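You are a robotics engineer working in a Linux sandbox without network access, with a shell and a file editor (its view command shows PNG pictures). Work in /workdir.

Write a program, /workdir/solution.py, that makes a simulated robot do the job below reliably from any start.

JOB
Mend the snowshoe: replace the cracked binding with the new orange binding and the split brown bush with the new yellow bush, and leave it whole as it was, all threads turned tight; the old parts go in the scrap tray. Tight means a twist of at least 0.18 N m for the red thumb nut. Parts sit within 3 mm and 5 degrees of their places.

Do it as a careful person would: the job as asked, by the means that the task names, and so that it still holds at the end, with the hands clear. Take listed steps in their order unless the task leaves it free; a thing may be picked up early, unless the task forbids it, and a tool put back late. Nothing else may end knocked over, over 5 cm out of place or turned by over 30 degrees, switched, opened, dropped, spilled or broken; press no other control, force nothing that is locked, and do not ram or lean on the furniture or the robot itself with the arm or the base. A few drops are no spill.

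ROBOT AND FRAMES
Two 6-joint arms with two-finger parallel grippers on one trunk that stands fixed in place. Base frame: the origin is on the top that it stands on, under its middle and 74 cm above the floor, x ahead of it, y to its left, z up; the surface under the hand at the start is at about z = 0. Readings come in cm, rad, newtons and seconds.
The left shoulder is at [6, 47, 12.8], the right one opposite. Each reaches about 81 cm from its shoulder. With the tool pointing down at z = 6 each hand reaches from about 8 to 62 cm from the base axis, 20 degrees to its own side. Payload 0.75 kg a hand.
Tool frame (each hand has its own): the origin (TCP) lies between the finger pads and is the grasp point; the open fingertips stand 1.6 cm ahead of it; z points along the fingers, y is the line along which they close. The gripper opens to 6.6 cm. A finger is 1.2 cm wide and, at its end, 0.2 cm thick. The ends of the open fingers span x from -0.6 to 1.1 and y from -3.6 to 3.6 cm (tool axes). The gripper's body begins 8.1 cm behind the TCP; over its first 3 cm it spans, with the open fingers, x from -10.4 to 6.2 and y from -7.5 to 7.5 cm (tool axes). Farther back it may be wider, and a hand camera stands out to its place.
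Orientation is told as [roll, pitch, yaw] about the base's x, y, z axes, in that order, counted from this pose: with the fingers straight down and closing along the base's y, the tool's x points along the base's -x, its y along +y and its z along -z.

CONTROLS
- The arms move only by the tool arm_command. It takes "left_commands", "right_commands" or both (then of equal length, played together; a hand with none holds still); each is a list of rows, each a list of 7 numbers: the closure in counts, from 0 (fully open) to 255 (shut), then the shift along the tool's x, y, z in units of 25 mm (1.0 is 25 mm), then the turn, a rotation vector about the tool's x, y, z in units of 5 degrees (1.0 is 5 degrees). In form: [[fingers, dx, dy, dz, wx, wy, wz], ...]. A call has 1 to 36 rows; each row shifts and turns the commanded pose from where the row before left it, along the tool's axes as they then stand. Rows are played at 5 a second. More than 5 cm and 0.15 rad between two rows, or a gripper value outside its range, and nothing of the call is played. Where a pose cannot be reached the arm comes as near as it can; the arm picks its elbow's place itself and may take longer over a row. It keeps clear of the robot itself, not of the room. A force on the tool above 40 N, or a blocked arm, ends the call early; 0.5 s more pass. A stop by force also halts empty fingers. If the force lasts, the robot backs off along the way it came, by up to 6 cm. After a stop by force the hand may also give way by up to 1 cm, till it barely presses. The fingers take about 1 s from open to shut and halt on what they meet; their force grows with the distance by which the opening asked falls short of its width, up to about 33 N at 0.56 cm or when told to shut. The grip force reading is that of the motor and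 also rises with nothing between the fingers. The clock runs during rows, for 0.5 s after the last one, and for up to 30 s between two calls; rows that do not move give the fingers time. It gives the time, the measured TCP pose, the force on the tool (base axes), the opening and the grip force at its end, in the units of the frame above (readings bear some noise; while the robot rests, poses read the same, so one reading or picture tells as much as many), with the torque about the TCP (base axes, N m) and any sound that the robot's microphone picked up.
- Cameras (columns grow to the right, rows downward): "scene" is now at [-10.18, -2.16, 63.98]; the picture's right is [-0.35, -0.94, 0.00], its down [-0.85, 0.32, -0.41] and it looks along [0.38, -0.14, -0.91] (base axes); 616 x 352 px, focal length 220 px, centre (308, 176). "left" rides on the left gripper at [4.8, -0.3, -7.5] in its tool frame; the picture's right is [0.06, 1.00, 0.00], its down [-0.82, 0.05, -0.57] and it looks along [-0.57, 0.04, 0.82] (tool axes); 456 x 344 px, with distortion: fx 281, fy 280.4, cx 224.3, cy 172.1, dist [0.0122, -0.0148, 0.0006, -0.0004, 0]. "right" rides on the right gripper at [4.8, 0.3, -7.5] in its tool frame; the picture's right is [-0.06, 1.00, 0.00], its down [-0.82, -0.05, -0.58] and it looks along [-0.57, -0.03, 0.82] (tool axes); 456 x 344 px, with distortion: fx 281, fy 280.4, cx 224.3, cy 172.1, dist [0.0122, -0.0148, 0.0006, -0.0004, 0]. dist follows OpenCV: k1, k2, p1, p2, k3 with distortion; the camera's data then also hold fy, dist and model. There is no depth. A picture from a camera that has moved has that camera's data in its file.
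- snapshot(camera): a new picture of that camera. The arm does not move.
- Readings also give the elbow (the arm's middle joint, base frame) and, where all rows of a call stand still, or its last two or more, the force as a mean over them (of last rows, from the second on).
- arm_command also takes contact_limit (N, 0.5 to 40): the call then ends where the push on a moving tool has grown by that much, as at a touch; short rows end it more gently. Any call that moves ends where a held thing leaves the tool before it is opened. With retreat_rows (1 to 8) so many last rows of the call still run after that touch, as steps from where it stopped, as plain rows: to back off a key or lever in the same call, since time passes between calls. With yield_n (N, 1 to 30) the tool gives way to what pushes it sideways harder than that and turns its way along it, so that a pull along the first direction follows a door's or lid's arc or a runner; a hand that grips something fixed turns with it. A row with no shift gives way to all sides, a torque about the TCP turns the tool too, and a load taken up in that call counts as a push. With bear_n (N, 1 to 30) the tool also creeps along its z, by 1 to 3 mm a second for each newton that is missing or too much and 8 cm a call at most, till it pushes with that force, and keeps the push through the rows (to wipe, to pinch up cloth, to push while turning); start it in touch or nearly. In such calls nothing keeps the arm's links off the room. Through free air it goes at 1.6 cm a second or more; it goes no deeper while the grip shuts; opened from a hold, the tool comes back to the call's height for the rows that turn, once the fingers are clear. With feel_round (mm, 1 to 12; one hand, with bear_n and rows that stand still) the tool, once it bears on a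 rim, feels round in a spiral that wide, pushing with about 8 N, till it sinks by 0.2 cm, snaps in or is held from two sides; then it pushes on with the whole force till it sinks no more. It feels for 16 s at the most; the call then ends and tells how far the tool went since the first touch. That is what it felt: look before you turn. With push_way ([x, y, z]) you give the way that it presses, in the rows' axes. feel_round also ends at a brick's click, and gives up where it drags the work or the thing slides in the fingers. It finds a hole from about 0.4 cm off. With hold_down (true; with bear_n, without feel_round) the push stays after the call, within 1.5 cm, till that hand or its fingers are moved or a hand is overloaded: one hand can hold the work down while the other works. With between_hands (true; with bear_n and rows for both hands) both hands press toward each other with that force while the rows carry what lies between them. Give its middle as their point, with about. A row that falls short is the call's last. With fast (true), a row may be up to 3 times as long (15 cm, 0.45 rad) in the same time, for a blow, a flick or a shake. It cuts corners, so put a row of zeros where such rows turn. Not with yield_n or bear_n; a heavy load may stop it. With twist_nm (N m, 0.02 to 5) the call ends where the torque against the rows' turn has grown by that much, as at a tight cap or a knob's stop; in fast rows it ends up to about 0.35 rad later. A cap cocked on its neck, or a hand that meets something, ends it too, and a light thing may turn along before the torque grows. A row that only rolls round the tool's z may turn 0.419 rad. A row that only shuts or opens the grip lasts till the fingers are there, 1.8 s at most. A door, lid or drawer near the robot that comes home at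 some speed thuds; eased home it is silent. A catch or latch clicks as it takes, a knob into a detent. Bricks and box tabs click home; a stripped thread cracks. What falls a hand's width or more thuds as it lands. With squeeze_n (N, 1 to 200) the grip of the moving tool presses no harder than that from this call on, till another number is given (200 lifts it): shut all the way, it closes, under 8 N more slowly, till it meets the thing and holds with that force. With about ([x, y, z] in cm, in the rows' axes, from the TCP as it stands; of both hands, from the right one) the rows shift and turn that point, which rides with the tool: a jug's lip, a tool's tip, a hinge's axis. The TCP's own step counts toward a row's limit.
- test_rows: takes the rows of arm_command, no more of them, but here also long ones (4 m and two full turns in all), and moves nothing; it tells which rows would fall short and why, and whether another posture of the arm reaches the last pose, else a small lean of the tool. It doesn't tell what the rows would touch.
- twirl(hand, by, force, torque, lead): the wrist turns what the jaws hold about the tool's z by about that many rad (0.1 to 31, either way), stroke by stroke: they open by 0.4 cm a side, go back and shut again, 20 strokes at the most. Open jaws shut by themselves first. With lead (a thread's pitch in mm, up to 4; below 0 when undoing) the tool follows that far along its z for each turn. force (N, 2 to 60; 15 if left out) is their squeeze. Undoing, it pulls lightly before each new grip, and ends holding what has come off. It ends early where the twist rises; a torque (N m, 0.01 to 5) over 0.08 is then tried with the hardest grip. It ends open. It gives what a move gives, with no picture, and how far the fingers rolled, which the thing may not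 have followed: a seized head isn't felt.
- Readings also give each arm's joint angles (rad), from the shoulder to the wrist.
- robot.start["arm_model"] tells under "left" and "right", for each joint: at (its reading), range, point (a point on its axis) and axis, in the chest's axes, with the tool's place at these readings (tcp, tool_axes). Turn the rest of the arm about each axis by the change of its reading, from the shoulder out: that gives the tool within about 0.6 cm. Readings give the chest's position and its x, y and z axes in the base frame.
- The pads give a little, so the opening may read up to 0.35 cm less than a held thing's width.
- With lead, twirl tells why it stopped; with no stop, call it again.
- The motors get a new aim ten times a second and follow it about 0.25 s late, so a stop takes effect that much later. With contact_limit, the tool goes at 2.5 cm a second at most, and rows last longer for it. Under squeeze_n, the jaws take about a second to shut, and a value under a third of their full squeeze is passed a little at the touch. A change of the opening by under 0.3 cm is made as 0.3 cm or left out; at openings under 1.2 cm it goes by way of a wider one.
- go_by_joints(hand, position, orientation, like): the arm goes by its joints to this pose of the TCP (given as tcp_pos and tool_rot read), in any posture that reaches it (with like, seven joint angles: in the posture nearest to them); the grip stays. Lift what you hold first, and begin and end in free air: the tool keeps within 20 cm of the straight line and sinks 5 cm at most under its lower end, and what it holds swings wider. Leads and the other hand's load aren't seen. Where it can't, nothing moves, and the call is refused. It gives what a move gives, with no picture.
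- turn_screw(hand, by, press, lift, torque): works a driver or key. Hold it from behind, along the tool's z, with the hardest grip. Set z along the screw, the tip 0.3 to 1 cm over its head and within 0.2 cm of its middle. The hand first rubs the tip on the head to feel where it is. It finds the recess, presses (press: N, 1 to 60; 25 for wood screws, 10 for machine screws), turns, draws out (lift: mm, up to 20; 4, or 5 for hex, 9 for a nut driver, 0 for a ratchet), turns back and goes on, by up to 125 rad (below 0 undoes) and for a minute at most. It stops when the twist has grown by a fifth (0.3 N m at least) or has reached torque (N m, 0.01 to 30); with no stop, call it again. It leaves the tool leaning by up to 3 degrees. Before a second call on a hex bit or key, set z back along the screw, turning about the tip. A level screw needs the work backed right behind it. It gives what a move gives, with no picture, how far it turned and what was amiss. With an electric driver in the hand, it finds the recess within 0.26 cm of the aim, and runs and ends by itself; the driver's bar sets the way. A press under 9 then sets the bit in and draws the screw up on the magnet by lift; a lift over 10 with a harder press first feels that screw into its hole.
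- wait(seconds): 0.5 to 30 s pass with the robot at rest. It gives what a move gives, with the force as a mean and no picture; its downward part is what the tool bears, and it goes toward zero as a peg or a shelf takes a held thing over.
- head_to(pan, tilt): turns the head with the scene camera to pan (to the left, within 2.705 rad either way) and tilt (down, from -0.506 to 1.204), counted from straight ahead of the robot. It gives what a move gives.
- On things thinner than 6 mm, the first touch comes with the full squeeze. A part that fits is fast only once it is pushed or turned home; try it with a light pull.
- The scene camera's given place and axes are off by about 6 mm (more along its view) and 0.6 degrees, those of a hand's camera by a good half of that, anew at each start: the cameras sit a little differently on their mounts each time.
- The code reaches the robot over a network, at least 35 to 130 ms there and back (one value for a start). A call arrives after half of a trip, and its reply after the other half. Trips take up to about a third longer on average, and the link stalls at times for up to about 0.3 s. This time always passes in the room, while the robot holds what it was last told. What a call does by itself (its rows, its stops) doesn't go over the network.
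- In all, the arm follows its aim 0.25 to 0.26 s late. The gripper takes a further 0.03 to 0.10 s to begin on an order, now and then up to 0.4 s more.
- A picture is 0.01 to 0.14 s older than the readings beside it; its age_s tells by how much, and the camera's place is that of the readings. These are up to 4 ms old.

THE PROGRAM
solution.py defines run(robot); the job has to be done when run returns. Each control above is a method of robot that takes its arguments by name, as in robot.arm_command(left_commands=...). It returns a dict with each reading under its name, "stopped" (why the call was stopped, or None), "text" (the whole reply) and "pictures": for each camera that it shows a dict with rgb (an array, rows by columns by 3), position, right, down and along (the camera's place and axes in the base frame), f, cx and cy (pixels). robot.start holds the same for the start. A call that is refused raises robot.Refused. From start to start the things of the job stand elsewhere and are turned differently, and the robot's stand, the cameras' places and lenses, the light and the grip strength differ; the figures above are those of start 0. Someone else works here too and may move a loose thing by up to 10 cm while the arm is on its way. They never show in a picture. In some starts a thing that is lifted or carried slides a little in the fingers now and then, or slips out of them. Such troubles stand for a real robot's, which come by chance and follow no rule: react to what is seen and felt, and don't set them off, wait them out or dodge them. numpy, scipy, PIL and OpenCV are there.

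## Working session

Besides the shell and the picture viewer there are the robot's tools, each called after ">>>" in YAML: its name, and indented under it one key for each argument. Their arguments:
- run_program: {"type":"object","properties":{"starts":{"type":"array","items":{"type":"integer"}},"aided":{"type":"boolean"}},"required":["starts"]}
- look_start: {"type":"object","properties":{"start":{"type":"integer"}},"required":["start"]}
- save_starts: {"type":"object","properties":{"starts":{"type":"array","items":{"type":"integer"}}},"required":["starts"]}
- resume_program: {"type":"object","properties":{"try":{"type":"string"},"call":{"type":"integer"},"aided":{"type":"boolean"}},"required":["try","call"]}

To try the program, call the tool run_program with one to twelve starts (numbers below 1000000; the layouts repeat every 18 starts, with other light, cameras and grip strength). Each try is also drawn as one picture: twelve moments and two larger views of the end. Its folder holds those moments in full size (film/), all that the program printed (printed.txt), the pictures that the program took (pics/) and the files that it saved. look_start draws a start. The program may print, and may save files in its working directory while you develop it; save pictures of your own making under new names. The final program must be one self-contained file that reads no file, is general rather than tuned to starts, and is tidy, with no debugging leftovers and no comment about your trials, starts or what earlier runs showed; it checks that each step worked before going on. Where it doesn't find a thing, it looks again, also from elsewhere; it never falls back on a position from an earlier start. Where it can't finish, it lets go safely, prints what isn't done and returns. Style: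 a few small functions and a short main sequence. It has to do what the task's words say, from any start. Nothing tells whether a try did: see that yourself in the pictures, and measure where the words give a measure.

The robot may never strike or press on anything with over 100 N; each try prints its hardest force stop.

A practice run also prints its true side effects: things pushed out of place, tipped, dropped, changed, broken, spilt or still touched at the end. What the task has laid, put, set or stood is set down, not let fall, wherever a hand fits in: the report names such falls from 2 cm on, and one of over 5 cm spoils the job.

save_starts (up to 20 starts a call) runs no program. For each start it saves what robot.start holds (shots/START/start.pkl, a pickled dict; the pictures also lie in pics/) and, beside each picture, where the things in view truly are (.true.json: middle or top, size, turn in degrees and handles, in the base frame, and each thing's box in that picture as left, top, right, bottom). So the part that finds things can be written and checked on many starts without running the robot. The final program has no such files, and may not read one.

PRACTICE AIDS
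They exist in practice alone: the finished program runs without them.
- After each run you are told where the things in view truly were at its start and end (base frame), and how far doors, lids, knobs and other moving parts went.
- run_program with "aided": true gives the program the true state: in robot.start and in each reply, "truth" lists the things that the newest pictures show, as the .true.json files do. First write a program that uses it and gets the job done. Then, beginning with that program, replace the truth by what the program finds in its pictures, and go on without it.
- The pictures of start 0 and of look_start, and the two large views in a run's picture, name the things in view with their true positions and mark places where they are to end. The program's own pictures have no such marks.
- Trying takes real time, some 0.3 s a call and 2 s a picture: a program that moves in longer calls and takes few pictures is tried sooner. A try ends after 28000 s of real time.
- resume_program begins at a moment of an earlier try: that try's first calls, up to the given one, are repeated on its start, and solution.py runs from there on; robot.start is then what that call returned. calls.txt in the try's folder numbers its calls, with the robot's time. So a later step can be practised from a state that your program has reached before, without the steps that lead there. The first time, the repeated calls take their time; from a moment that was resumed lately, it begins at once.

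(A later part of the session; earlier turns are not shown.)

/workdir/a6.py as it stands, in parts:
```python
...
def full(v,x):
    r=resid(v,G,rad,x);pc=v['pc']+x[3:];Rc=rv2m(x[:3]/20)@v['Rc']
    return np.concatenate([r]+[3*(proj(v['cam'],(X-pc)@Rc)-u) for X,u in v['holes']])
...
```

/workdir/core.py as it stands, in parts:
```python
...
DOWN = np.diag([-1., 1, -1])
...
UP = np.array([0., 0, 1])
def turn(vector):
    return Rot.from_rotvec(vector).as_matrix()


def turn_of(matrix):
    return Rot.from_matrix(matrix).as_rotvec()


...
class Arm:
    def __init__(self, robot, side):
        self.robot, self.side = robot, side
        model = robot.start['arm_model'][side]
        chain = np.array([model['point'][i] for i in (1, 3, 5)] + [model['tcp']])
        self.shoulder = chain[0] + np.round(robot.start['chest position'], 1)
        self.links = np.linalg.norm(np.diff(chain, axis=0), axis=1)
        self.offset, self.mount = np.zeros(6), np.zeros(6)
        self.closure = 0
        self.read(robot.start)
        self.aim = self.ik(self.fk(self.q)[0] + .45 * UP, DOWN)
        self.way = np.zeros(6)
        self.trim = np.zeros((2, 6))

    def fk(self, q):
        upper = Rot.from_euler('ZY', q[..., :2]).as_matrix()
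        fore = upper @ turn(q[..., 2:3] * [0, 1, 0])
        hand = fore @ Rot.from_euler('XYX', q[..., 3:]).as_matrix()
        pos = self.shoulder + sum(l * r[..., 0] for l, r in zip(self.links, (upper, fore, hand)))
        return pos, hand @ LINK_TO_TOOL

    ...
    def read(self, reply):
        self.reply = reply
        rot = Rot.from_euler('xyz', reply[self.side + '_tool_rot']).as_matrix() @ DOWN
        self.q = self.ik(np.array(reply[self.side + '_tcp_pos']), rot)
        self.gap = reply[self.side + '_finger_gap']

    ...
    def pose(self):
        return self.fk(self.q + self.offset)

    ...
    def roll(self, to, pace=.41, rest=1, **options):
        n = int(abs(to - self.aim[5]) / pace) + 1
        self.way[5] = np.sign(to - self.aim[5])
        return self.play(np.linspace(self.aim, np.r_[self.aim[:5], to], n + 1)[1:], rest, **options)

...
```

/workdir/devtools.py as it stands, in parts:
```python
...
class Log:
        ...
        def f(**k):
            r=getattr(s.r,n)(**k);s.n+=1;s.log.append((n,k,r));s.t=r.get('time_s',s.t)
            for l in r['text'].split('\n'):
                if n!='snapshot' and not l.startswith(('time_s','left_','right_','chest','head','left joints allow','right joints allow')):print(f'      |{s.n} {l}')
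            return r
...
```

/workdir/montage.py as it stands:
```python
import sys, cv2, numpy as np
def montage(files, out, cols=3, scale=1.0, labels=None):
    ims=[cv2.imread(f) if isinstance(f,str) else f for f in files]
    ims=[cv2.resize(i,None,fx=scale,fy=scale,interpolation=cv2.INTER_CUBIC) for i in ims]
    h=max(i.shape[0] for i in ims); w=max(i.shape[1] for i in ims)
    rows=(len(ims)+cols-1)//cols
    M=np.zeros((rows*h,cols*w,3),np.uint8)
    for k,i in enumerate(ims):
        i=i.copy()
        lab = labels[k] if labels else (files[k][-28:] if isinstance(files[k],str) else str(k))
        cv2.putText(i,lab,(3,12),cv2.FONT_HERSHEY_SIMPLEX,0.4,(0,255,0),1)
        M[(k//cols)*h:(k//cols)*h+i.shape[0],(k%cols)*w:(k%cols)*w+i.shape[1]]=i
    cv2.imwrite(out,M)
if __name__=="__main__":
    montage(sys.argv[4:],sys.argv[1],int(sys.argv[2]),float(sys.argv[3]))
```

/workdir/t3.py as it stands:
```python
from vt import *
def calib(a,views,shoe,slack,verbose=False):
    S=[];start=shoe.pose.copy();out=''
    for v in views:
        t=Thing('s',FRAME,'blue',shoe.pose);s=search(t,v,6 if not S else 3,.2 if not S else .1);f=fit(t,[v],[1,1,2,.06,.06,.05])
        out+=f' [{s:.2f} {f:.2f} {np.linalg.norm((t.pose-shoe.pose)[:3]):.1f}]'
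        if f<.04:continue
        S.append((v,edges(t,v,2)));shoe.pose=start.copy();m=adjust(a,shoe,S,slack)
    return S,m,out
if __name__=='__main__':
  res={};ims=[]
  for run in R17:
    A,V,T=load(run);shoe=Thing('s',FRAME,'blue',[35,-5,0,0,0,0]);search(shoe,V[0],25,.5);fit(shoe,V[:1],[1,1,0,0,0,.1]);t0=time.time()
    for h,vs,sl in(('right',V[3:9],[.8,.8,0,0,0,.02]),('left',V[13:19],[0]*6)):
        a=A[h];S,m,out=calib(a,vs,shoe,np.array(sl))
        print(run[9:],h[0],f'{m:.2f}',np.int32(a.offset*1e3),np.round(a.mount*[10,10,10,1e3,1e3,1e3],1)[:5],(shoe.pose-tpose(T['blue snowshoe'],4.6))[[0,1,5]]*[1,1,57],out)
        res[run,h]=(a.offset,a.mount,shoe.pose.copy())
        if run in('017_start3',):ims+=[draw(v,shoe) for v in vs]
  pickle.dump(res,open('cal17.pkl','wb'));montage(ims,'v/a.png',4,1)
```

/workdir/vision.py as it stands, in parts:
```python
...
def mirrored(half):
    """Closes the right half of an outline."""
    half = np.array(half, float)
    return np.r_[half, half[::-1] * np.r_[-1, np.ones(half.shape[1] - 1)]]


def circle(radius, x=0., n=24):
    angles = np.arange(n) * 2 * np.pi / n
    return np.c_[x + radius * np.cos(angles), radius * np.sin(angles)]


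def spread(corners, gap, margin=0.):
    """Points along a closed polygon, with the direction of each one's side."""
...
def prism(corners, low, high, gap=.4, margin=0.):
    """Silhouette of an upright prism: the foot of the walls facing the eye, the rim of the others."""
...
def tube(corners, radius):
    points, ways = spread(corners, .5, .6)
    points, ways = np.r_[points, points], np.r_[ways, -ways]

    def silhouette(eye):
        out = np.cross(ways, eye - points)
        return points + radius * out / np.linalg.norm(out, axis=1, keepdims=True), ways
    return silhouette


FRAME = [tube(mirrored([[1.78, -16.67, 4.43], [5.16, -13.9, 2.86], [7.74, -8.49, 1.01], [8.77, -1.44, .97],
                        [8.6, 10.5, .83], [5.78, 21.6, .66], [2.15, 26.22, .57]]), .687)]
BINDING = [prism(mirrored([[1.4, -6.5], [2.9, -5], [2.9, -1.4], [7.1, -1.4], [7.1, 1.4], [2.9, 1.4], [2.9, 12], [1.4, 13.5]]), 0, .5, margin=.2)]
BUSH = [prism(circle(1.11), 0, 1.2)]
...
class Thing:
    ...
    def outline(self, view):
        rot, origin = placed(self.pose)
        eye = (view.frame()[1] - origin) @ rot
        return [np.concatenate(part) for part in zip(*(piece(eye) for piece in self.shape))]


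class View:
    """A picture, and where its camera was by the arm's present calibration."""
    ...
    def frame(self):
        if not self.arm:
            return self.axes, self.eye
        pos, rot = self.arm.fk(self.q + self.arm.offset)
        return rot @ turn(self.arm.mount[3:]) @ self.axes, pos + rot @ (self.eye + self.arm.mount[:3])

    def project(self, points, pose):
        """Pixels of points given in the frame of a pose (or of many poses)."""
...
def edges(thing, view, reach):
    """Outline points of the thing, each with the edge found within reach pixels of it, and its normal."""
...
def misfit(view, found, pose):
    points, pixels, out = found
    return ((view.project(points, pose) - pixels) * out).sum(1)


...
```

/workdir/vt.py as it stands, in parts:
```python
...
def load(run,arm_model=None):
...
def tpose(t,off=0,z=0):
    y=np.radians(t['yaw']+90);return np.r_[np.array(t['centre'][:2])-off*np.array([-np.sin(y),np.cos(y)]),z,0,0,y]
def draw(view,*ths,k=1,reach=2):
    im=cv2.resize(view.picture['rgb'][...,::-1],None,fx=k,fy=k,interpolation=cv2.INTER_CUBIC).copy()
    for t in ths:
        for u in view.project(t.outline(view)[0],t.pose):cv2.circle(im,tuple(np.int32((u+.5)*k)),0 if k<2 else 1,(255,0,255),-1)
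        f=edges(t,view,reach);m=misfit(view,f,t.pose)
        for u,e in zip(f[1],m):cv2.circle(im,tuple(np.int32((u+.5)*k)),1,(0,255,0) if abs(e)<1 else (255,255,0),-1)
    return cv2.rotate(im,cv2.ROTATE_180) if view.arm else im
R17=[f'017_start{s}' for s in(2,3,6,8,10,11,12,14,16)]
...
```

View /workdir/v/a.png

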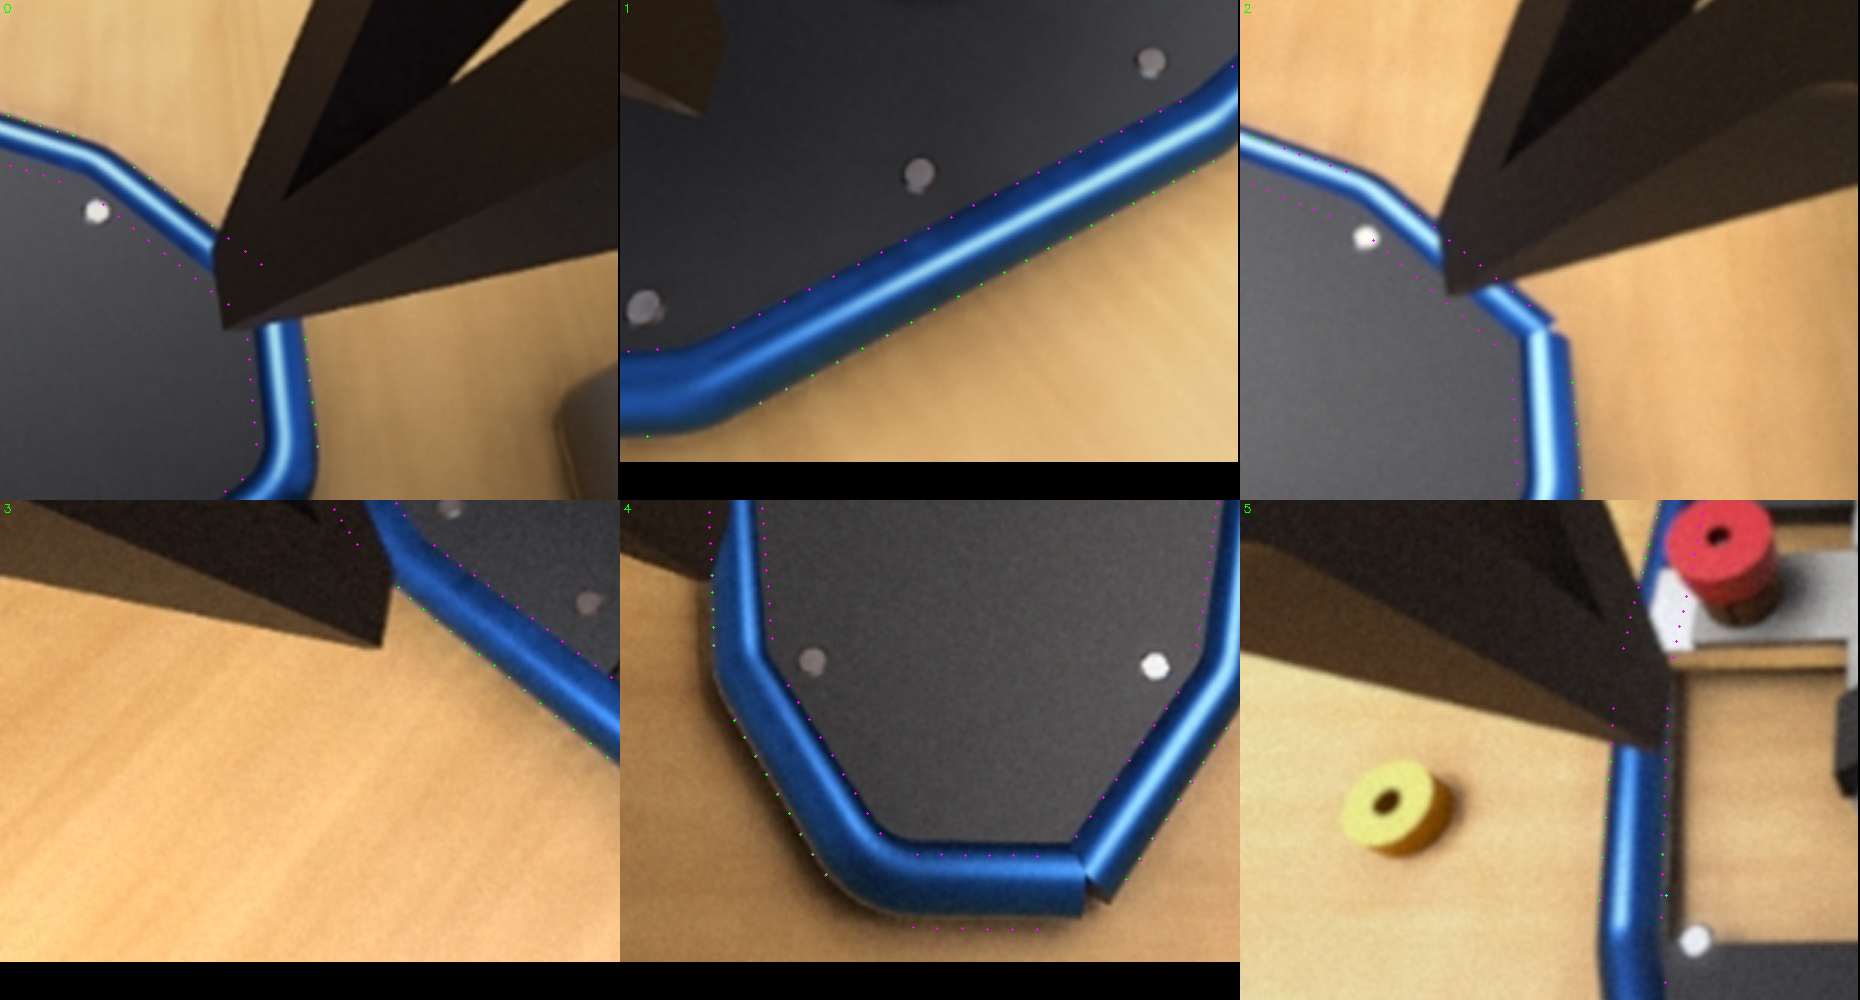

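```bash
cd /workdir && cat > geo.py <<'P'
from vt import *
import vision
def num(f,x,eps):
    r=f(x);return r,np.array([(f(x+e)-r)/e.sum() for e in np.diag(np.ones(len(x))*eps)]).T
def pieces(shape,view,pose):
    return Thing('',shape,'',pose).outline(view)
def match(t,v,reach):
    P=t.outline(v)[0];f=edges(t,v,reach);idx=np.array([np.argmin(np.abs(P-p).sum(1)) for p in f[0]],int)
    return idx,f[1],f[2]
JIT=np.array([.03,.03,.03,.0012,.0012,.0015])
def bundle(make,g,gs,groups,iters=(4,3,2,2,2),jit=JIT,fixcal=False,ps=(.8,.8,1e-4,1e-5,1e-5,.02)):
    """make(g)->list of (shape,colour,weight); groups: list of dict(pose, views)"""
    g0=g.copy();arms=[]
    for G in groups:
        G.setdefault('p0',G['pose'].copy())
        for v in G['views']:
            if v.arm not in arms:arms.append(v.arm)
            if not hasattr(v,'j') or G.get('fresh',True):v.j=np.zeros(6)
        G['fresh']=False
    n=len(g);na=n+12*len(arms);N=na+6*len(groups);AS=np.r_[[.04]*6,.4,.4,.4,.006,.006,.0001]*(1e-4 if fixcal else 1)
    for reach in iters:
        H=np.zeros((N,N));b=np.zeros(N);keep=[];allr=[]
        eps=np.maximum(gs*1e-2,1e-7);models=[make(g)]+[make(g+e) for e in np.diag(eps)]
        for k,G in enumerate(groups):
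            for v in G['views']:
                a=v.arm;pose=G['pose']+v.j;M=[match(Thing('',s,c,pose),v,reach) for s,c,w in models[0]]
                if sum(len(m[0]) for m in M)<15:continue
                def res(model,pose,pts=None):
                    pts=pts or [pieces(s,v,pose)[0][m[0]] for (s,c,w),m in zip(model,M)]
                    return np.concatenate([w*misfit(v,(p,m[1],m[2]),pose) for p,(s,c,w),m in zip(pts,model,M)]),pts
                r,pts=res(models[0],pose);Jg=np.array([(res(m,pose)[0]-r)/e for m,e in zip(models[1:],eps)]).T
                Jp=num(lambda p:res(models[0],p,pts)[0],pose,1e-5)[1];x0=np.r_[a.offset,a.mount]
                def fa(x):a.offset,a.mount=x[:6],x[6:];return res(models[0],pose,pts)[0]
                Ja=num(fa,x0,1e-5)[1];a.offset,a.mount=x0[:6],x0[6:]
                w=1/(1+(r/(.2*reach))**2);J=np.c_[Jg,Ja,Jp];i=np.r_[:n,n+12*arms.index(a)+np.arange(12),na+6*k+np.arange(6)]
                Hj=np.linalg.inv(Jp.T*w@Jp+np.diag(jit**-2.));C=J.T*w@Jp;bj=Jp.T*w@r+v.j/jit**2
                H[np.ix_(i,i)]+=J.T*w@J-C@Hj@C.T;b[i]+=J.T*w@r-C@Hj@bj;keep.append((v,i,Hj,C,bj));allr.append(r)
        sig=np.concatenate([gs]+[AS]*len(arms)+[ps]*len(groups));dev=np.concatenate([g-g0]+[np.r_[a.offset,a.mount]*(not fixcal) for a in arms]+[G['pose']-G['p0'] for G in groups])
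        H+=np.diag(sig**-2.);b+=dev/sig**2;d=-np.linalg.solve(H,b);g=g+d[:n]
        for k,a in enumerate(arms):a.offset=a.offset+d[n+12*k:n+12*k+6];a.mount=a.mount+d[n+12*k+6:n+12*k+12]
        for k,G in enumerate(groups):G['pose']=G['pose']+d[na+6*k:na+6*k+6]
        for v,i,Hj,C,bj in keep:v.j=v.j-Hj@(bj+C.T@d[i])
        r=np.concatenate(allr);print(reach,len(r),'med %.3f'%np.median(abs(r)),'jit',np.std([k[0].j for k in keep],0)*[10,10,10,1e3,1e3,1e3])
    return g,np.sqrt(np.diag(np.linalg.inv(H)))[:n]
def fixed_tube(corners,radius,ref):
    # same sample count as the reference polygon
    pts=[];ws=[]
    for a,b,c,d in zip(corners,np.roll(corners,-1,0),ref,np.roll(ref,-1,0)):
        L=np.linalg.norm(c-d);n=max(round((L-1.6)/.5),1)
        for s in (.8+(np.arange(n)+.5)/n*(L-1.6))/L:pts.append(a+(b-a)*s);ws.append((b-a)/np.linalg.norm(b-a))
    points,ways=np.r_[pts,pts],np.r_[ws,-np.array(ws)]
    def sil(eye):
        out=np.cross(ways,eye-points);return points+radius*out/np.linalg.norm(out,axis=1,keepdims=True),ways
    return sil
def shifted(f,d):
    d=np.array(d)
    def g(eye):
        p,w=f(eye-d);return p+d,w
    return g
P
cat > g1.py <<'P'
from geo import *
from t3 import calib
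res=pickle.load(open('cal17.pkl','rb'));groups=[]
for run in R17:
    A,V,T=load(run)
    for h,a in A.items():a.offset,a.mount,p=res[run,h]
    groups.append(dict(run=run,pose=p,p0=tpose(T['blue snowshoe'],4.6),views=V[3:9]+V[13:19],A=A))
for run in('005_start4','005_start22','005_start7'):
    A,V,T=load(run);shoe=Thing('s',FRAME,'blue',tpose(T['blue snowshoe'],4.6));vs=[]
    for h,a in A.items():
        mine=[v for v in V if v.arm is a];mine=mine[::2];calib(a,mine[::3],shoe,np.zeros(6));vs+=mine
    groups.append(dict(run=run,pose=shoe.pose,views=vs,A=A))
G0=np.array([[1.78,-16.67,4.43],[5.16,-13.9,2.86],[7.74,-8.49,1.01],[8.77,-1.44,.97],[8.6,10.5,.83],[5.78,21.6,.66],[2.15,26.1,.57]])
def make(g):
    return [([fixed_tube(mirrored(g[:21].reshape(7,3)),g[21],mirrored(G0))],'blue',1),([shifted(prism(circle(g[22],n=24),5.2-g[23],5.2,gap=9),[x,0,0]) for x in(-g[24],g[24])],'red',1)]
g=np.r_[G0.ravel(),.69,1.29,1.5,5.8];gs=np.r_[[.5]*21,.1,.1,.1,.1]
g,s=bundle(make,g,gs,groups,(6,4,3,2,2,2),ps=(.1,.1,1e-4,1e-5,1e-5,.01))
np.set_printoptions(precision=3);print(np.c_[g[:21].reshape(7,3),s[:21].reshape(7,3)],g[21:],s[21:])
M=np.array([a.mount for G in groups for a in G['A'].values()]);print(M[0::2].mean(0),M[1::2].mean(0),M.std(0))
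pickle.dump((g,{(G['run'],h):(a.offset,a.mount,G['pose']) for G in groups for h,a in G['A'].items()}),open('cal_geo.pkl','wb'))
P
time python3 g1.py
```

```text
6 29809 med 0.666 jit [0.19 0.14 0.19 0.37 0.28 0.59]
4 29784 med 0.245 jit [0.22 0.15 0.2  0.36 0.27 0.56]
3 29704 med 0.190 jit [0.22 0.15 0.2  0.34 0.25 0.52]
2 29637 med 0.170 jit [0.21 0.14 0.18 0.3  0.22 0.45]
2 29629 med 0.165 jit [0.2  0.13 0.18 0.29 0.21 0.44]
2 29616 med 0.161 jit [0.2  0.13 0.18 0.29 0.21 0.43]
[[  1.797 -16.846   4.257   0.014   0.011   0.013]
 [  5.208 -14.029   2.662   0.016   0.024   0.016]
 [  7.807  -8.537   0.846   0.008   0.027   0.01 ]
 [  8.816  -1.508   0.819   0.005   0.03    0.008]
 [  8.608  10.501   0.792   0.006   0.021   0.01 ]
 [  5.805  21.503   0.772   0.009   0.021   0.015]
 [  2.206  25.987   0.778   0.011   0.015   0.017]] [0.734 1.266 1.194 5.806] [0.001 0.002 0.009 0.003]
[ 0.144  0.165  0.09  -0.001 -0.    -0.   ] [ 0.069 -0.022 -0.099  0.    -0.001  0.   ] [0.297 0.255 0.356 0.003 0.003 0.   ]
real	0m32.139s
user	0m33.443s
sys	0m0.876s
```

```bash
cd /workdir && python3 - <<'P'
s=open('vision.py').read()
a=s.index('FRAME = ');b=s.index('BINDING = ')
s=s[:a]+'''FRAME = [tube(mirrored([[1.8, -16.84, 4.25], [5.2, -14.02, 2.65], [7.8, -8.52, .83], [8.81, -1.5, .81],
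                        [8.6, 10.5, .79], [5.8, 21.5, .78], [2.2, 26, .78]]), .735)]
'''+s[b:]
s=s.replace('spread(corners, .5, .6)','spread(corners, .5, .8)')
s=s.replace('''        pos, rot = self.arm.fk(self.q + self.arm.offset)
''','''        pos, rot = (np.zeros(3), DOWN) if self.q is None else self.arm.fk(self.q + self.arm.offset)
''')
open('vision.py','w').write(s)
P
cat > g2.py <<'P'
from geo import *
g,res=pickle.load(open('cal_geo.pkl','rb'));C=[]
for run in R17+['005_start4','005_start22','005_start7']:
    A,V,T=load(run)
    for h,a in A.items():
        a.offset,a.mount,_=res[run,h];vs=[v for v in V if v.arm is a and v.gap>6.5][1:8]
        v=View(dict(vs[0].picture,rgb=np.percentile([w.picture['rgb'] for w in vs],85,axis=0).astype(np.uint8)));v.arm=a;v.q=None;v.axes,v.eye=vs[0].axes,vs[0].eye;v.gap=vs[0].gap;C.append(v)
pickle.dump(C,open('comp.pkl','wb'))
ims=[]
for v in C[:4]:
    im=cv2.resize(v.picture['rgb'][...,::-1],None,fx=2,fy=2,interpolation=cv2.INTER_CUBIC)
    for y in(-1,1):
        P=np.array([[-.6,3.3*y,-1.6],[.6,3.3*y,-1.6],[-.6,3.5*y,-1.6],[1.5,3.3*y,2],[-1.5,5.3*y,2]])
        for u in v.project(P,np.zeros(6)):cv2.circle(im,tuple(np.int32((u+.5)*2)),2,(0,255,0),-1)
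    ims.append(cv2.rotate(im,cv2.ROTATE_180)[:520])
for f,box in(('011_start4/pics/074',(130,260,150,300)),('011_start4/pics/186',(150,280,160,310)),('011_start4/pics/094',(150,280,160,310)),('011_start4/pics/104',(190,320,150,300)),('011_start4/pics/167',(130,260,150,300)),('011_start4/pics/178',(150,280,160,310))):
    im=cv2.rotate(cv2.imread(f'runs/{f}_right.png'),cv2.ROTATE_180)[box[0]:box[1],box[2]:box[3]];ims.append(cv2.resize(im,None,fx=4,fy=4,interpolation=cv2.INTER_CUBIC))
cv2.imwrite('v/a.png',np.vstack([np.hstack(ims[:2])[:,:1800],np.hstack(ims[4:7]),np.hstack(ims[7:10])]))
P
python3 g2.py
```

```text
(no output)
```

View /workdir/v/a.png

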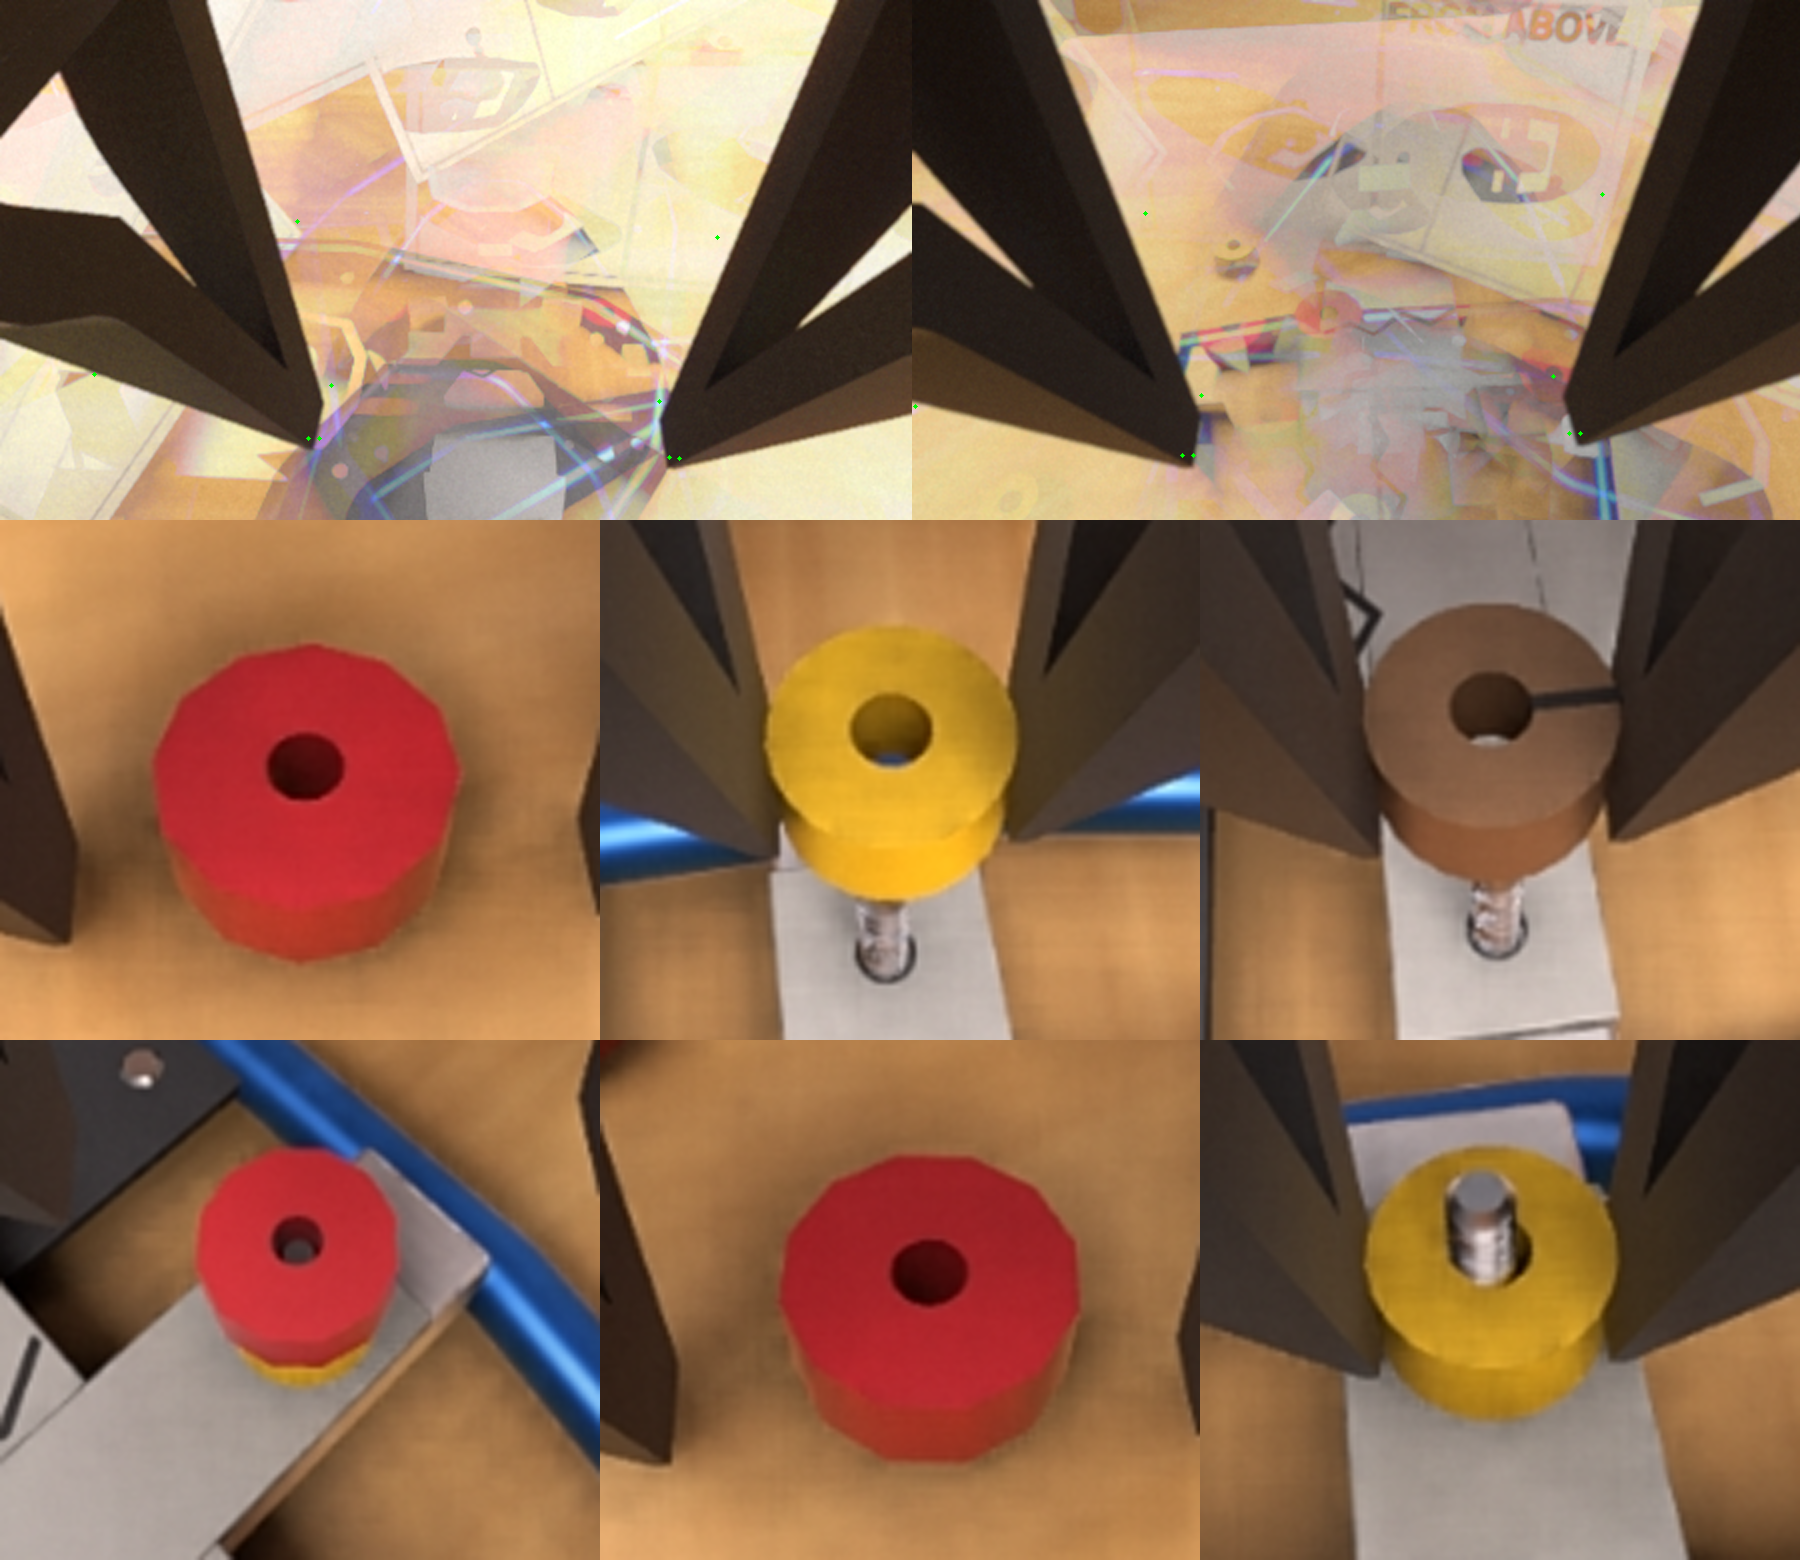

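```bash
cd /workdir && cat > vision.py <<'P'
import cv2
from scipy.optimize import least_squares
from core import *

# ---------------------------------------------------------------- shapes
# A shape is a list of (silhouette, colour). A silhouette takes the eye's place and gives
# outline points with their directions, the thing lying to the left. Lengths are in cm.


def mirrored(half):
    """Closes the right half of an outline."""
    half = np.array(half, float)
    return np.r_[half, half[::-1] * np.r_[-1, np.ones(half.shape[1] - 1)]]


def circle(radius, n=31):
    angles = np.arange(n) * 2 * np.pi / n
    return radius * np.c_[np.cos(angles), np.sin(angles)]


def spread(corners, gap, margin=0., closed=True):
    """Points along a polygon's sides, each with the direction of its side."""
    points, ways = [], []
    for a, b in zip(corners, np.roll(corners, -1, axis=0) if closed else corners[1:]):
        length = np.linalg.norm(b - a)
        n = max(round((length - 2 * margin) / gap), 1)
        along = margin + (np.arange(n) + .5) / n * (length - 2 * margin)
        points += [a + (b - a) * s / length for s in along]
        ways += [(b - a) / length] * n
    return np.array(points), np.array(ways)


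def prism(corners, low, high, gap=.4, margin=0., closed=True):
    """An upright prism: the foot of the walls that face the eye, the rim of the others."""
    points, ways = spread(np.array(corners, float), gap, margin, closed)

    def silhouette(eye):
        to_eye = eye[:2] - points
        faces_eye = to_eye[:, 0] * ways[:, 1] > to_eye[:, 1] * ways[:, 0]
        return np.c_[points, np.where(faces_eye, low, high)], np.c_[ways, 0 * faces_eye]
    return silhouette


def tube(corners, radius):
    points, ways = spread(corners, .5, .8)
    points, ways = np.r_[points, points], np.r_[ways, -ways]

    def silhouette(eye):
        out = np.cross(ways, eye - points)
        return points + radius * out / np.linalg.norm(out, axis=1, keepdims=True), ways
    return silhouette


def ring(radius, bore, height, colour):
    return [(prism(circle(radius), 0, height), colour), (prism(circle(bore, 14)[::-1], height, height), 'light')]


def finger_corners(gap):
    """Outlines of the two fingers as their camera sees them, about the TCP with z up."""
    left = FINGER + [0, gap / 2, 0]
    return left, (left * [1, -1, 1])[::-1]


FINGER = np.array([[1.9, 0, 2], [.3, 0, -1.6], [-.7, .05, -1.6], [-1.7, 2, 2]])
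FRAME = [(tube(mirrored([[1.8, -16.84, 4.25], [5.2, -14.02, 2.65], [7.8, -8.52, .83], [8.81, -1.5, .81],
                         [8.6, 10.5, .79], [5.8, 21.5, .78], [2.2, 26, .78]]), .735), 'blue')]
SOLE = prism(mirrored([[1.4, -6.5], [2.9, -5], [2.9, -1.4], [7.1, -1.4], [7.1, 1.4], [2.9, 1.4], [2.9, 12], [1.4, 13.5]]), 0, .5, margin=.2)
TRAY = [(prism(mirrored([[12.5, -9.5], [13.5, -8.5], [13.5, 8.5], [12.5, 9.5]]), 0, 3.5, 1.), 'grey')]
NUT = ring(1.27, .33, 1.5, 'red')
BUSH = ring(1.1, .35, 1.2, 'yellow')

# ---------------------------------------------------------------- seeing


def tint(rgb, colour):
    """How strongly pixels have the colour; a thing stands out from its ground by 1 or more."""
    light = rgb.max(-1) + 10
    r, g, b = np.moveaxis(rgb, -1, 0) / light
    shade = np.log(265 / light)
    return np.maximum(0, {'blue': lambda: (b - r - .05) / .2,
                          'red': lambda: (r - 2 * g + b - .1) / .2,
                          'yellow': lambda: (2 * g - r - b - .1) / .15,
                          'orange': lambda: (r - g - .15) / .15,
                          'brown': lambda: shade / .3 * (abs(g - b - .25) < .15) * (r - g < .45),
                          'grey': lambda: (.65 - abs(r - b)) / .15,
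                          'light': lambda: (2 - shade) / .25,
                          'dark': lambda: (shade - .4) / .5,
                          'wood': lambda: (r - b - .08) / .12}[colour]())


def placed(pose):
    """Axes and origin of poses [x, y, z, tilt about x, tilt about y, yaw]."""
    return turn(pose[..., 3:] * [1, 1, 0]) @ turn(pose[..., 3:] * UP), pose[..., :3]


def pose_of(rot, origin):
    tilt = np.cross(UP, rot[:, 2])
    tilt *= np.arccos(np.clip(rot[2, 2], -1, 1)) / (np.linalg.norm(tilt) + 1e-9)
    return np.r_[origin, tilt + UP * turn_of(turn(-tilt) @ rot)]


class Thing:
    def __init__(self, name, shape, pose=(0, 0, 0, 0, 0, 0)):
        self.name, self.shape, self.pose = name, shape, np.array(pose, float)

    def at(self, *point):
        rot, origin = placed(self.pose)
        return origin + rot @ point

    def outlines(self, view):
        rot, origin = placed(self.pose)
        eye = (view.frame()[1] - origin) @ rot
        return [(*silhouette(eye), colour) for silhouette, colour in self.shape]


class View:
    """A picture. A hand's camera is placed by the arm's present calibration."""

    def __init__(self, picture, arm=None):
        self.picture, self.arm = picture, arm
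        self.rgb = cv2.GaussianBlur(picture['rgb'].astype(np.float32), (0, 0), .6)
        self.axes = Rot.from_matrix(np.transpose([picture[k] for k in ('right', 'down', 'along')])).as_matrix()
        self.eye = np.array(picture['position'], float)
        self.free = np.pad(np.ones(np.subtract(self.rgb.shape[:2], 8), np.float32), 4)
        if arm:
            self.q, self.gap = arm.q.copy(), arm.gap
            pos, rot = arm.fk(self.q)
            self.axes, self.eye = rot.T @ self.axes, (self.eye - pos) @ rot

    def frame(self):
        if not self.arm:
            return self.axes, self.eye
        pos, rot = (np.zeros(3), DOWN) if self.q is None else self.arm.fk(self.q + self.arm.offset)
        return rot @ turn(self.arm.mount[3:]) @ self.axes, pos + rot @ (self.eye + self.arm.mount[:3])

    def project(self, points, pose):
        """Pixels of points that are given in the frame of a pose, or of each of many poses."""
        (axes, eye), (rot, origin), lens = self.frame(), placed(pose), self.picture
        seen = points @ (rot.swapaxes(-1, -2) @ axes) + ((origin - eye) @ axes)[..., None, :]
        x, y = (np.clip(seen[..., i] / np.maximum(seen[..., 2], 1), -1.6, 1.6) for i in (0, 1))
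        k1, k2, p1, p2, _ = lens.get('dist', np.zeros(5))
        r2 = x * x + y * y
        bend = 1 + r2 * (k1 + r2 * k2) + 2 * (p1 * y + p2 * x)
        return np.stack([(x * bend + p2 * r2) * lens['f'] + lens['cx'],
                         (y * bend + p1 * r2) * lens.get('fy', lens['f']) + lens['cy']], -1)

    def normals(self, points, ways, pose):
        """Pixels of outline points, the outward direction at each, and the pixels to a cm there."""
        pixels = self.project(points, pose)
        along = (self.project(points + .02 * ways, pose) - pixels) / .02
        scale = np.linalg.norm(along, axis=-1, keepdims=True) + 1e-6
        return pixels, along[..., ::-1] * [-1, 1] / scale, scale


def sample(image, pixels):
    return cv2.remap(image, pixels.astype(np.float32), None, cv2.INTER_LINEAR)


def search(thing, view, reach, swing):
    """Moves the thing, by up to reach and swing, to where its colour stands out along most of its outline."""
    points, ways, colour = thing.outlines(view)[0]
    points, ways = (part[::len(part) // 70 + 1] for part in (points, ways))
    mine = tint(view.rgb, colour)
    inside, outside = mine * view.free, mine + 9 * (1 - view.free)
    rng = np.random.default_rng(0)
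    span = np.array([reach, reach, 0, 0, 0, swing])
    poses = thing.pose + span * rng.uniform(-1, 1, (int(np.clip(reach ** 2 * (20 + 40 * swing), 600, 20000)), 6))
    for step in (1.5, .8, .4, .2, .1):
        pixels, out, scale = view.normals(points, ways, poses)
        lead = sample(inside, pixels - .45 * scale * out) - sample(outside, pixels + .6 * scale * out)
        score = np.clip(lead, 0, 1).mean(1)
        best = poses[np.argsort(-score)[:30]]
        jitter = np.minimum(span, step * np.array([1, 1, 0, 0, 0, .12])) * rng.normal(size=(600, 6))
        poses = np.r_[best, np.repeat(best, 20, axis=0) + jitter]
    thing.pose = best[0]
    return score.max()


def trace(view, pose, points, ways, colour, reach):
    """For each outline point: whether an edge of the colour lies within reach pixels, where, and its normal."""
    pixels, out, _ = view.normals(points, ways, pose)
    steps = np.arange(-reach - 3, reach + 3.1, .5)
    lines = pixels[:, None] + out[:, None] * steps[:, None]
    rgb, free = sample(view.rgb, lines), sample(view.free, lines)[:, 6:-6]
    mine = tint(rgb, colour)
    fits = np.clip(mine[:, :-12] - mine[:, 12:], 0, 1) * free
    if colour in ('blue', 'grey'):
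        fits *= tint(rgb[:, 12:], 'wood') > 1
    slope = np.linalg.norm(rgb[:, 7:-5] - rgb[:, 5:-7], axis=2)
    rows, best = np.arange(len(points)), (fits * slope)[:, 1:-1].argmax(1) + 1
    before, peak, after = (slope[rows, best + i] for i in (-1, 0, 1))
    good = (fits[rows, best] > .5) & (peak >= np.maximum(before, after)) & (peak > 6)
    shift = steps[best + 6] + .25 * (after - before) / np.maximum(2 * peak - before - after, 1e-3)
    return good, pixels + out * shift[:, None], out


def edges(thing, view, reach):
    """The thing's outline points that have an edge near them, those edges, and their normals."""
    parts = [(part[0], *trace(view, thing.pose, *part, reach)) for part in thing.outlines(view)]
    points, good, pixels, out = map(np.concatenate, zip(*parts))
    return points[good], pixels[good], out[good]


def misfit(view, found, pose):
    points, pixels, out = found
    return ((view.project(points, pose) - pixels) * out).sum(1)


def softened(miss):
    return np.sign(miss) * np.sqrt(np.log1p(miss ** 2))


def fit(thing, views, slack, reaches=(10, 6, 3, 2)):
    """Refines the thing's pose, each part by about its slack; gives the share of its outline that matches."""
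    start, slack, x = thing.pose.copy(), np.array(slack, float), np.zeros(6)
    for reach in reaches:
        found = [edges(thing, view, reach) for view in views]

        def misses(x):
            return np.concatenate([misfit(view, part, start + slack * x) for view, part in zip(views, found)])
        x = least_squares(lambda x: np.r_[softened(misses(x) / (.25 * reach)), x], x, max_nfev=8).x
        thing.pose = start + slack * x
    return (abs(misses(x)) < 1.2).sum() / sum(len(part[0]) for view in views for part in thing.outlines(view))
P
python3 - <<'P'
s=open('vt.py').read()
s=s.replace("view.project(t.outline(view)[0],t.pose)","view.project(np.concatenate([o[0] for o in t.outlines(view)]),t.pose)")
open('vt.py','w').write(s)
P
cat > g3.py <<'P'
from vt import *
import vision
C=pickle.load(open('comp.pkl','rb'));Z=np.zeros(6)
F=np.array([[2.6,0,2],[.3,0,-1.6],[-.7,.05,-1.6],[-1.4,2,2]]);F0=F.copy()
fr=[np.linspace(.05,.95,30),np.linspace(.25,.75,5),np.linspace(.05,.8,24)]
def pts(F,gap=6.6):
    P=[];W=[]
    for sg in(1,-1):
        L=(F+[0,gap/2,0])*[1,sg,1]
        for i in range(3):P+=list(L[i]+(L[i+1]-L[i])*fr[i][:,None]);W+=[-sg*(L[i+1]-L[i])/np.linalg.norm(L[i+1]-L[i])]*len(fr[i])
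    return np.array(P),-np.array(W)
M0=[v.arm.mount.copy() for v in C];D=np.zeros((len(C),3))
for reach in(25,15,8,5,3,2,2):
    found=[]
    for v,m,d in zip(C,M0,D):v.arm.mount=m+np.r_[d,0,0,0];found.append(trace(v,Z,*pts(F),'dark',reach))
    def res(x,raw=False):
        P=pts(x[:12].reshape(4,3))[0];out=[]
        for v,m,d,(g,u,n) in zip(C,M0,x[12:].reshape(-1,3),found):v.arm.mount=m+np.r_[d,0,0,0];out.append(misfit(v,(P[g],u[g],n[g]),Z))
        if raw:return out
        return np.r_[softened(np.concatenate(out)/(.25*reach)),x[12:]/.08,((x[:12].reshape(4,3)-F0)/[[1,.1,.01],[.3,.1,.1],[.3,.1,.1],[.5,1,.01]]).ravel()]
    x=least_squares(res,np.r_[F.ravel(),D.ravel()],max_nfev=12).x;F=x[:12].reshape(4,3);D=x[12:].reshape(-1,3);r=res(x,True);print(reach,sum(map(len,r)),np.median(abs(np.concatenate(r))))
np.set_printoptions(precision=3);print(F);print(np.round(D.T*10,1),D.std(0));print(np.round([np.median(abs(e)) for e in r],2));print([len(e) for e in r])
R=np.full((len(C),len(pts(F)[0])),np.nan)
for i,(e,f) in enumerate(zip(r,found)):R[i,f[0]]=e
print(np.round(np.nanmean(R,0),1)[::2])
P
python3 g3.py 2>/dev/null
```

```text
25 62 7.101812114709964
15 45 4.178294848026909
8 30 2.8402121022651183
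5 13 0.7632546917629437
3 7 0.1721548216901402
2 8 0.11497855636106075
2 7 0.11119937680068481
[[ 2.609 -0.     2.   ]
 [ 0.232 -0.144 -1.65 ]
 [-1.455 -0.045 -1.655]
 [-1.426  2.051  2.   ]]
[[ 0.   0.  -0.1 -0.  -0.  -0.   0.  -0.  -0.  -0.4  0.  -0.   0.   0.   0.   0.   0.  -0.   0.   0.  -0.   0.  -0.  -0. ]
 [-0.1 -0.  -1.1  0.   0.   0.  -0.  -0.   0.   0.2 -0.   0.   0.  -0.  -0.   0.  -0.  -0.   0.   0.   0.   0.   0.  -0.7]
 [ 0.   0.  -0.4 -0.   0.  -0.  -0.   0.  -0.  -0.1  0.  -0.   0.  -0.  -0.   0.  -0.   0.  -0.  -0.  -0.  -0.   0.  -0.3]] [0.009 0.026 0.009]
[0.02  nan 0.17 0.01  nan  nan  nan  nan  nan 0.37  nan  nan  nan  nan 0.01  nan  nan  nan  nan  nan  nan  nan  nan 0.11]
[1, 0, 1, 1, 0, 0, 0, 0, 0, 2, 0, 0, 0, 0, 1, 0, 0, 0, 0, 0, 0, 0, 0, 1]
[ nan  nan  nan  nan  nan  nan  nan  nan  nan  nan  nan  nan  nan  nan  nan  nan  nan -0.   nan  nan  nan  nan  nan  nan  nan  nan  nan  nan  nan  nan  nan  nan  nan  nan  nan  nan  nan  nan  nan  nan  nan  nan  nan
  nan  0.   nan  0.2  nan -0.2  nan  nan  nan  nan  nan  nan  nan  nan  nan  nan]
```

```bash
cd /workdir && sed -i 's/return np.array(P),-np.array(W)/return np.array(P),np.array(W)/' g3.py && python3 g3.py 2>/dev/null
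```

```text
25 2659 0.3092124417722187
15 2819 0.258644267111368
8 2825 0.17768890787240646
5 2825 0.17690297245897368
3 2827 0.15805313614914168
2 2829 0.14988074265585824
2 2821 0.14634999211765962
[[ 1.266  0.272  2.   ]
 [ 0.072 -0.044 -1.52 ]
 [-0.884  0.022 -1.671]
 [-1.574  1.782  2.   ]]
[[ 0.5 -0.1  0.3 -0.2 -0.  -0.  -1.1 -0.3  1.2  0.1 -0.5  0.1  0.1 -0.4 -0.1  0.3  0.8 -0.4  0.5  0.3  0.   0.1 -1.  -0.7]
 [-0.7  0.5  0.3 -0.3 -0.2  0.1 -0.6 -0.1  0.3 -0.6  0.3 -0.3  0.5 -0.5  0.1 -0.3 -0.2 -0.2  0.2 -0.4 -0.1 -0.4 -0.8 -0.1]
 [ 0.4  1.2 -0.   1.3 -0.7 -0.3 -1.7 -0.7 -0.9  0.2 -0.3 -0.  -1.   0.5 -1.1  0.4  0.9  1.3 -0.9 -0.3 -1.   0.1  0.3  2.2]] [0.052 0.037 0.092]
[0.08 0.16 0.22 0.09 0.23 0.18 0.27 0.15 0.09 0.14 0.19 0.08 0.18 0.23 0.23 0.1  0.17 0.17 0.21 0.08 0.13 0.1  0.18 0.17]
[117, 118, 118, 117, 118, 118, 118, 118, 118, 115, 116, 115, 118, 118, 118, 118, 118, 118, 117, 118, 118, 118, 118, 118]
[-0.  -0.   0.   0.   0.   0.  -0.   0.  -0.   0.  -0.  -0.  -0.1 -0.  -0.  -0.1 -0.1 -0.1  0.  -0.  -0.  -0.  -0.1 -0.  -0.  -0.  -0.1 -0.1 -0.1 -0.  -0.   0.   0.  -0.  -0.   0.   0.  -0.   0.   0.  -0.   0.1  0.
  0.   0.1  0.2  0.1  0.2  0.1  0.1  0.   0.   0.1  0.   0.1  0.1  0.   0.1  0.1]
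```

```bash
cd /workdir && python3 - <<'P'
s=open('vision.py').read()
s=s.replace("FINGER = np.array([[1.9, 0, 2], [.3, 0, -1.6], [-.7, .05, -1.6], [-1.7, 2, 2]])","FINGER = np.array([[-1.574, 1.782, 2], [-.884, .022, -1.671], [.072, -.044, -1.52], [1.266, .272, 2]])")
open('vision.py','w').write(s)
P
cat > g4.py <<'P'
from vt import *
g,res=pickle.load(open('cal_geo.pkl','rb'));ims=[]
def rect(v,pose,z,k=26,xr=8,y0=-8,y1=15):
    X,Y=np.meshgrid(np.arange(-xr,xr,1/k),np.arange(y1,y0,-1/k));u=v.project(np.stack([X,Y,X*0+z],-1).reshape(-1,3),pose).reshape(*X.shape,2)
    im=cv2.remap(v.picture['rgb'][...,::-1],u.astype(np.float32),None,cv2.INTER_CUBIC)
    for x in range(-xr,xr):
        for y in range(y0,y1):im[int((y1-y)*k)-1,int((x+xr)*k)]=(255,0,0)
    return im
for run in R17:
    A,V,T=load(run);a=A['right'];a.offset,a.mount,p=res[run,'right'];t=Thing('',[(SOLE,'orange')],tpose(T['orange binding'],3.5));s=search(t,V[11],2,.1);f=fit(t,V[11:13],[1,1,.3,.01,.01,.1]);print(run,'%.2f %.2f'%(s,f),(t.pose-tpose(T['orange binding'],3.5))*[10,10,10,57,57,57])
    if run[9:] in('2','6','8','10','12','16'):ims.append(rect(V[11],t.pose,.5))
a.offset,a.mount,p=res[run,'right'];ims+=[rect(V[4],p,2.5),rect(V[6],p,2.5)]
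montage(ims,'v/a.png',4,1)
P
python3 g4.py
```

```text
017_start2 0.66 0.47 [-8.82 -4.25  1.53  0.4   0.3   0.06]
017_start3 0.57 0.45 [ 5.18  0.71 -0.54 -1.09  0.12  0.23]
017_start6 0.60 0.44 [ 7.76  4.94 -3.67 -1.31 -0.99 -0.62]
017_start8 0.64 0.48 [ 4.66  5.25 -4.7   0.8  -1.41  0.54]
017_start10 0.47 0.24 [12.61  0.56  0.03  0.35  0.88  0.44]
017_start11 0.68 0.49 [ 1.02 -0.61  0.25  0.2  -0.03 -0.49]
017_start12 0.60 0.45 [ 7.1   2.48 -8.6  -0.17 -1.39 -0.72]
017_start14 0.63 0.49 [-3.55 -0.53 -0.    0.39 -0.25 -0.07]
017_start16 0.64 0.51 [-1.52 -3.   -3.48 -0.02 -0.96 -0.67]
```

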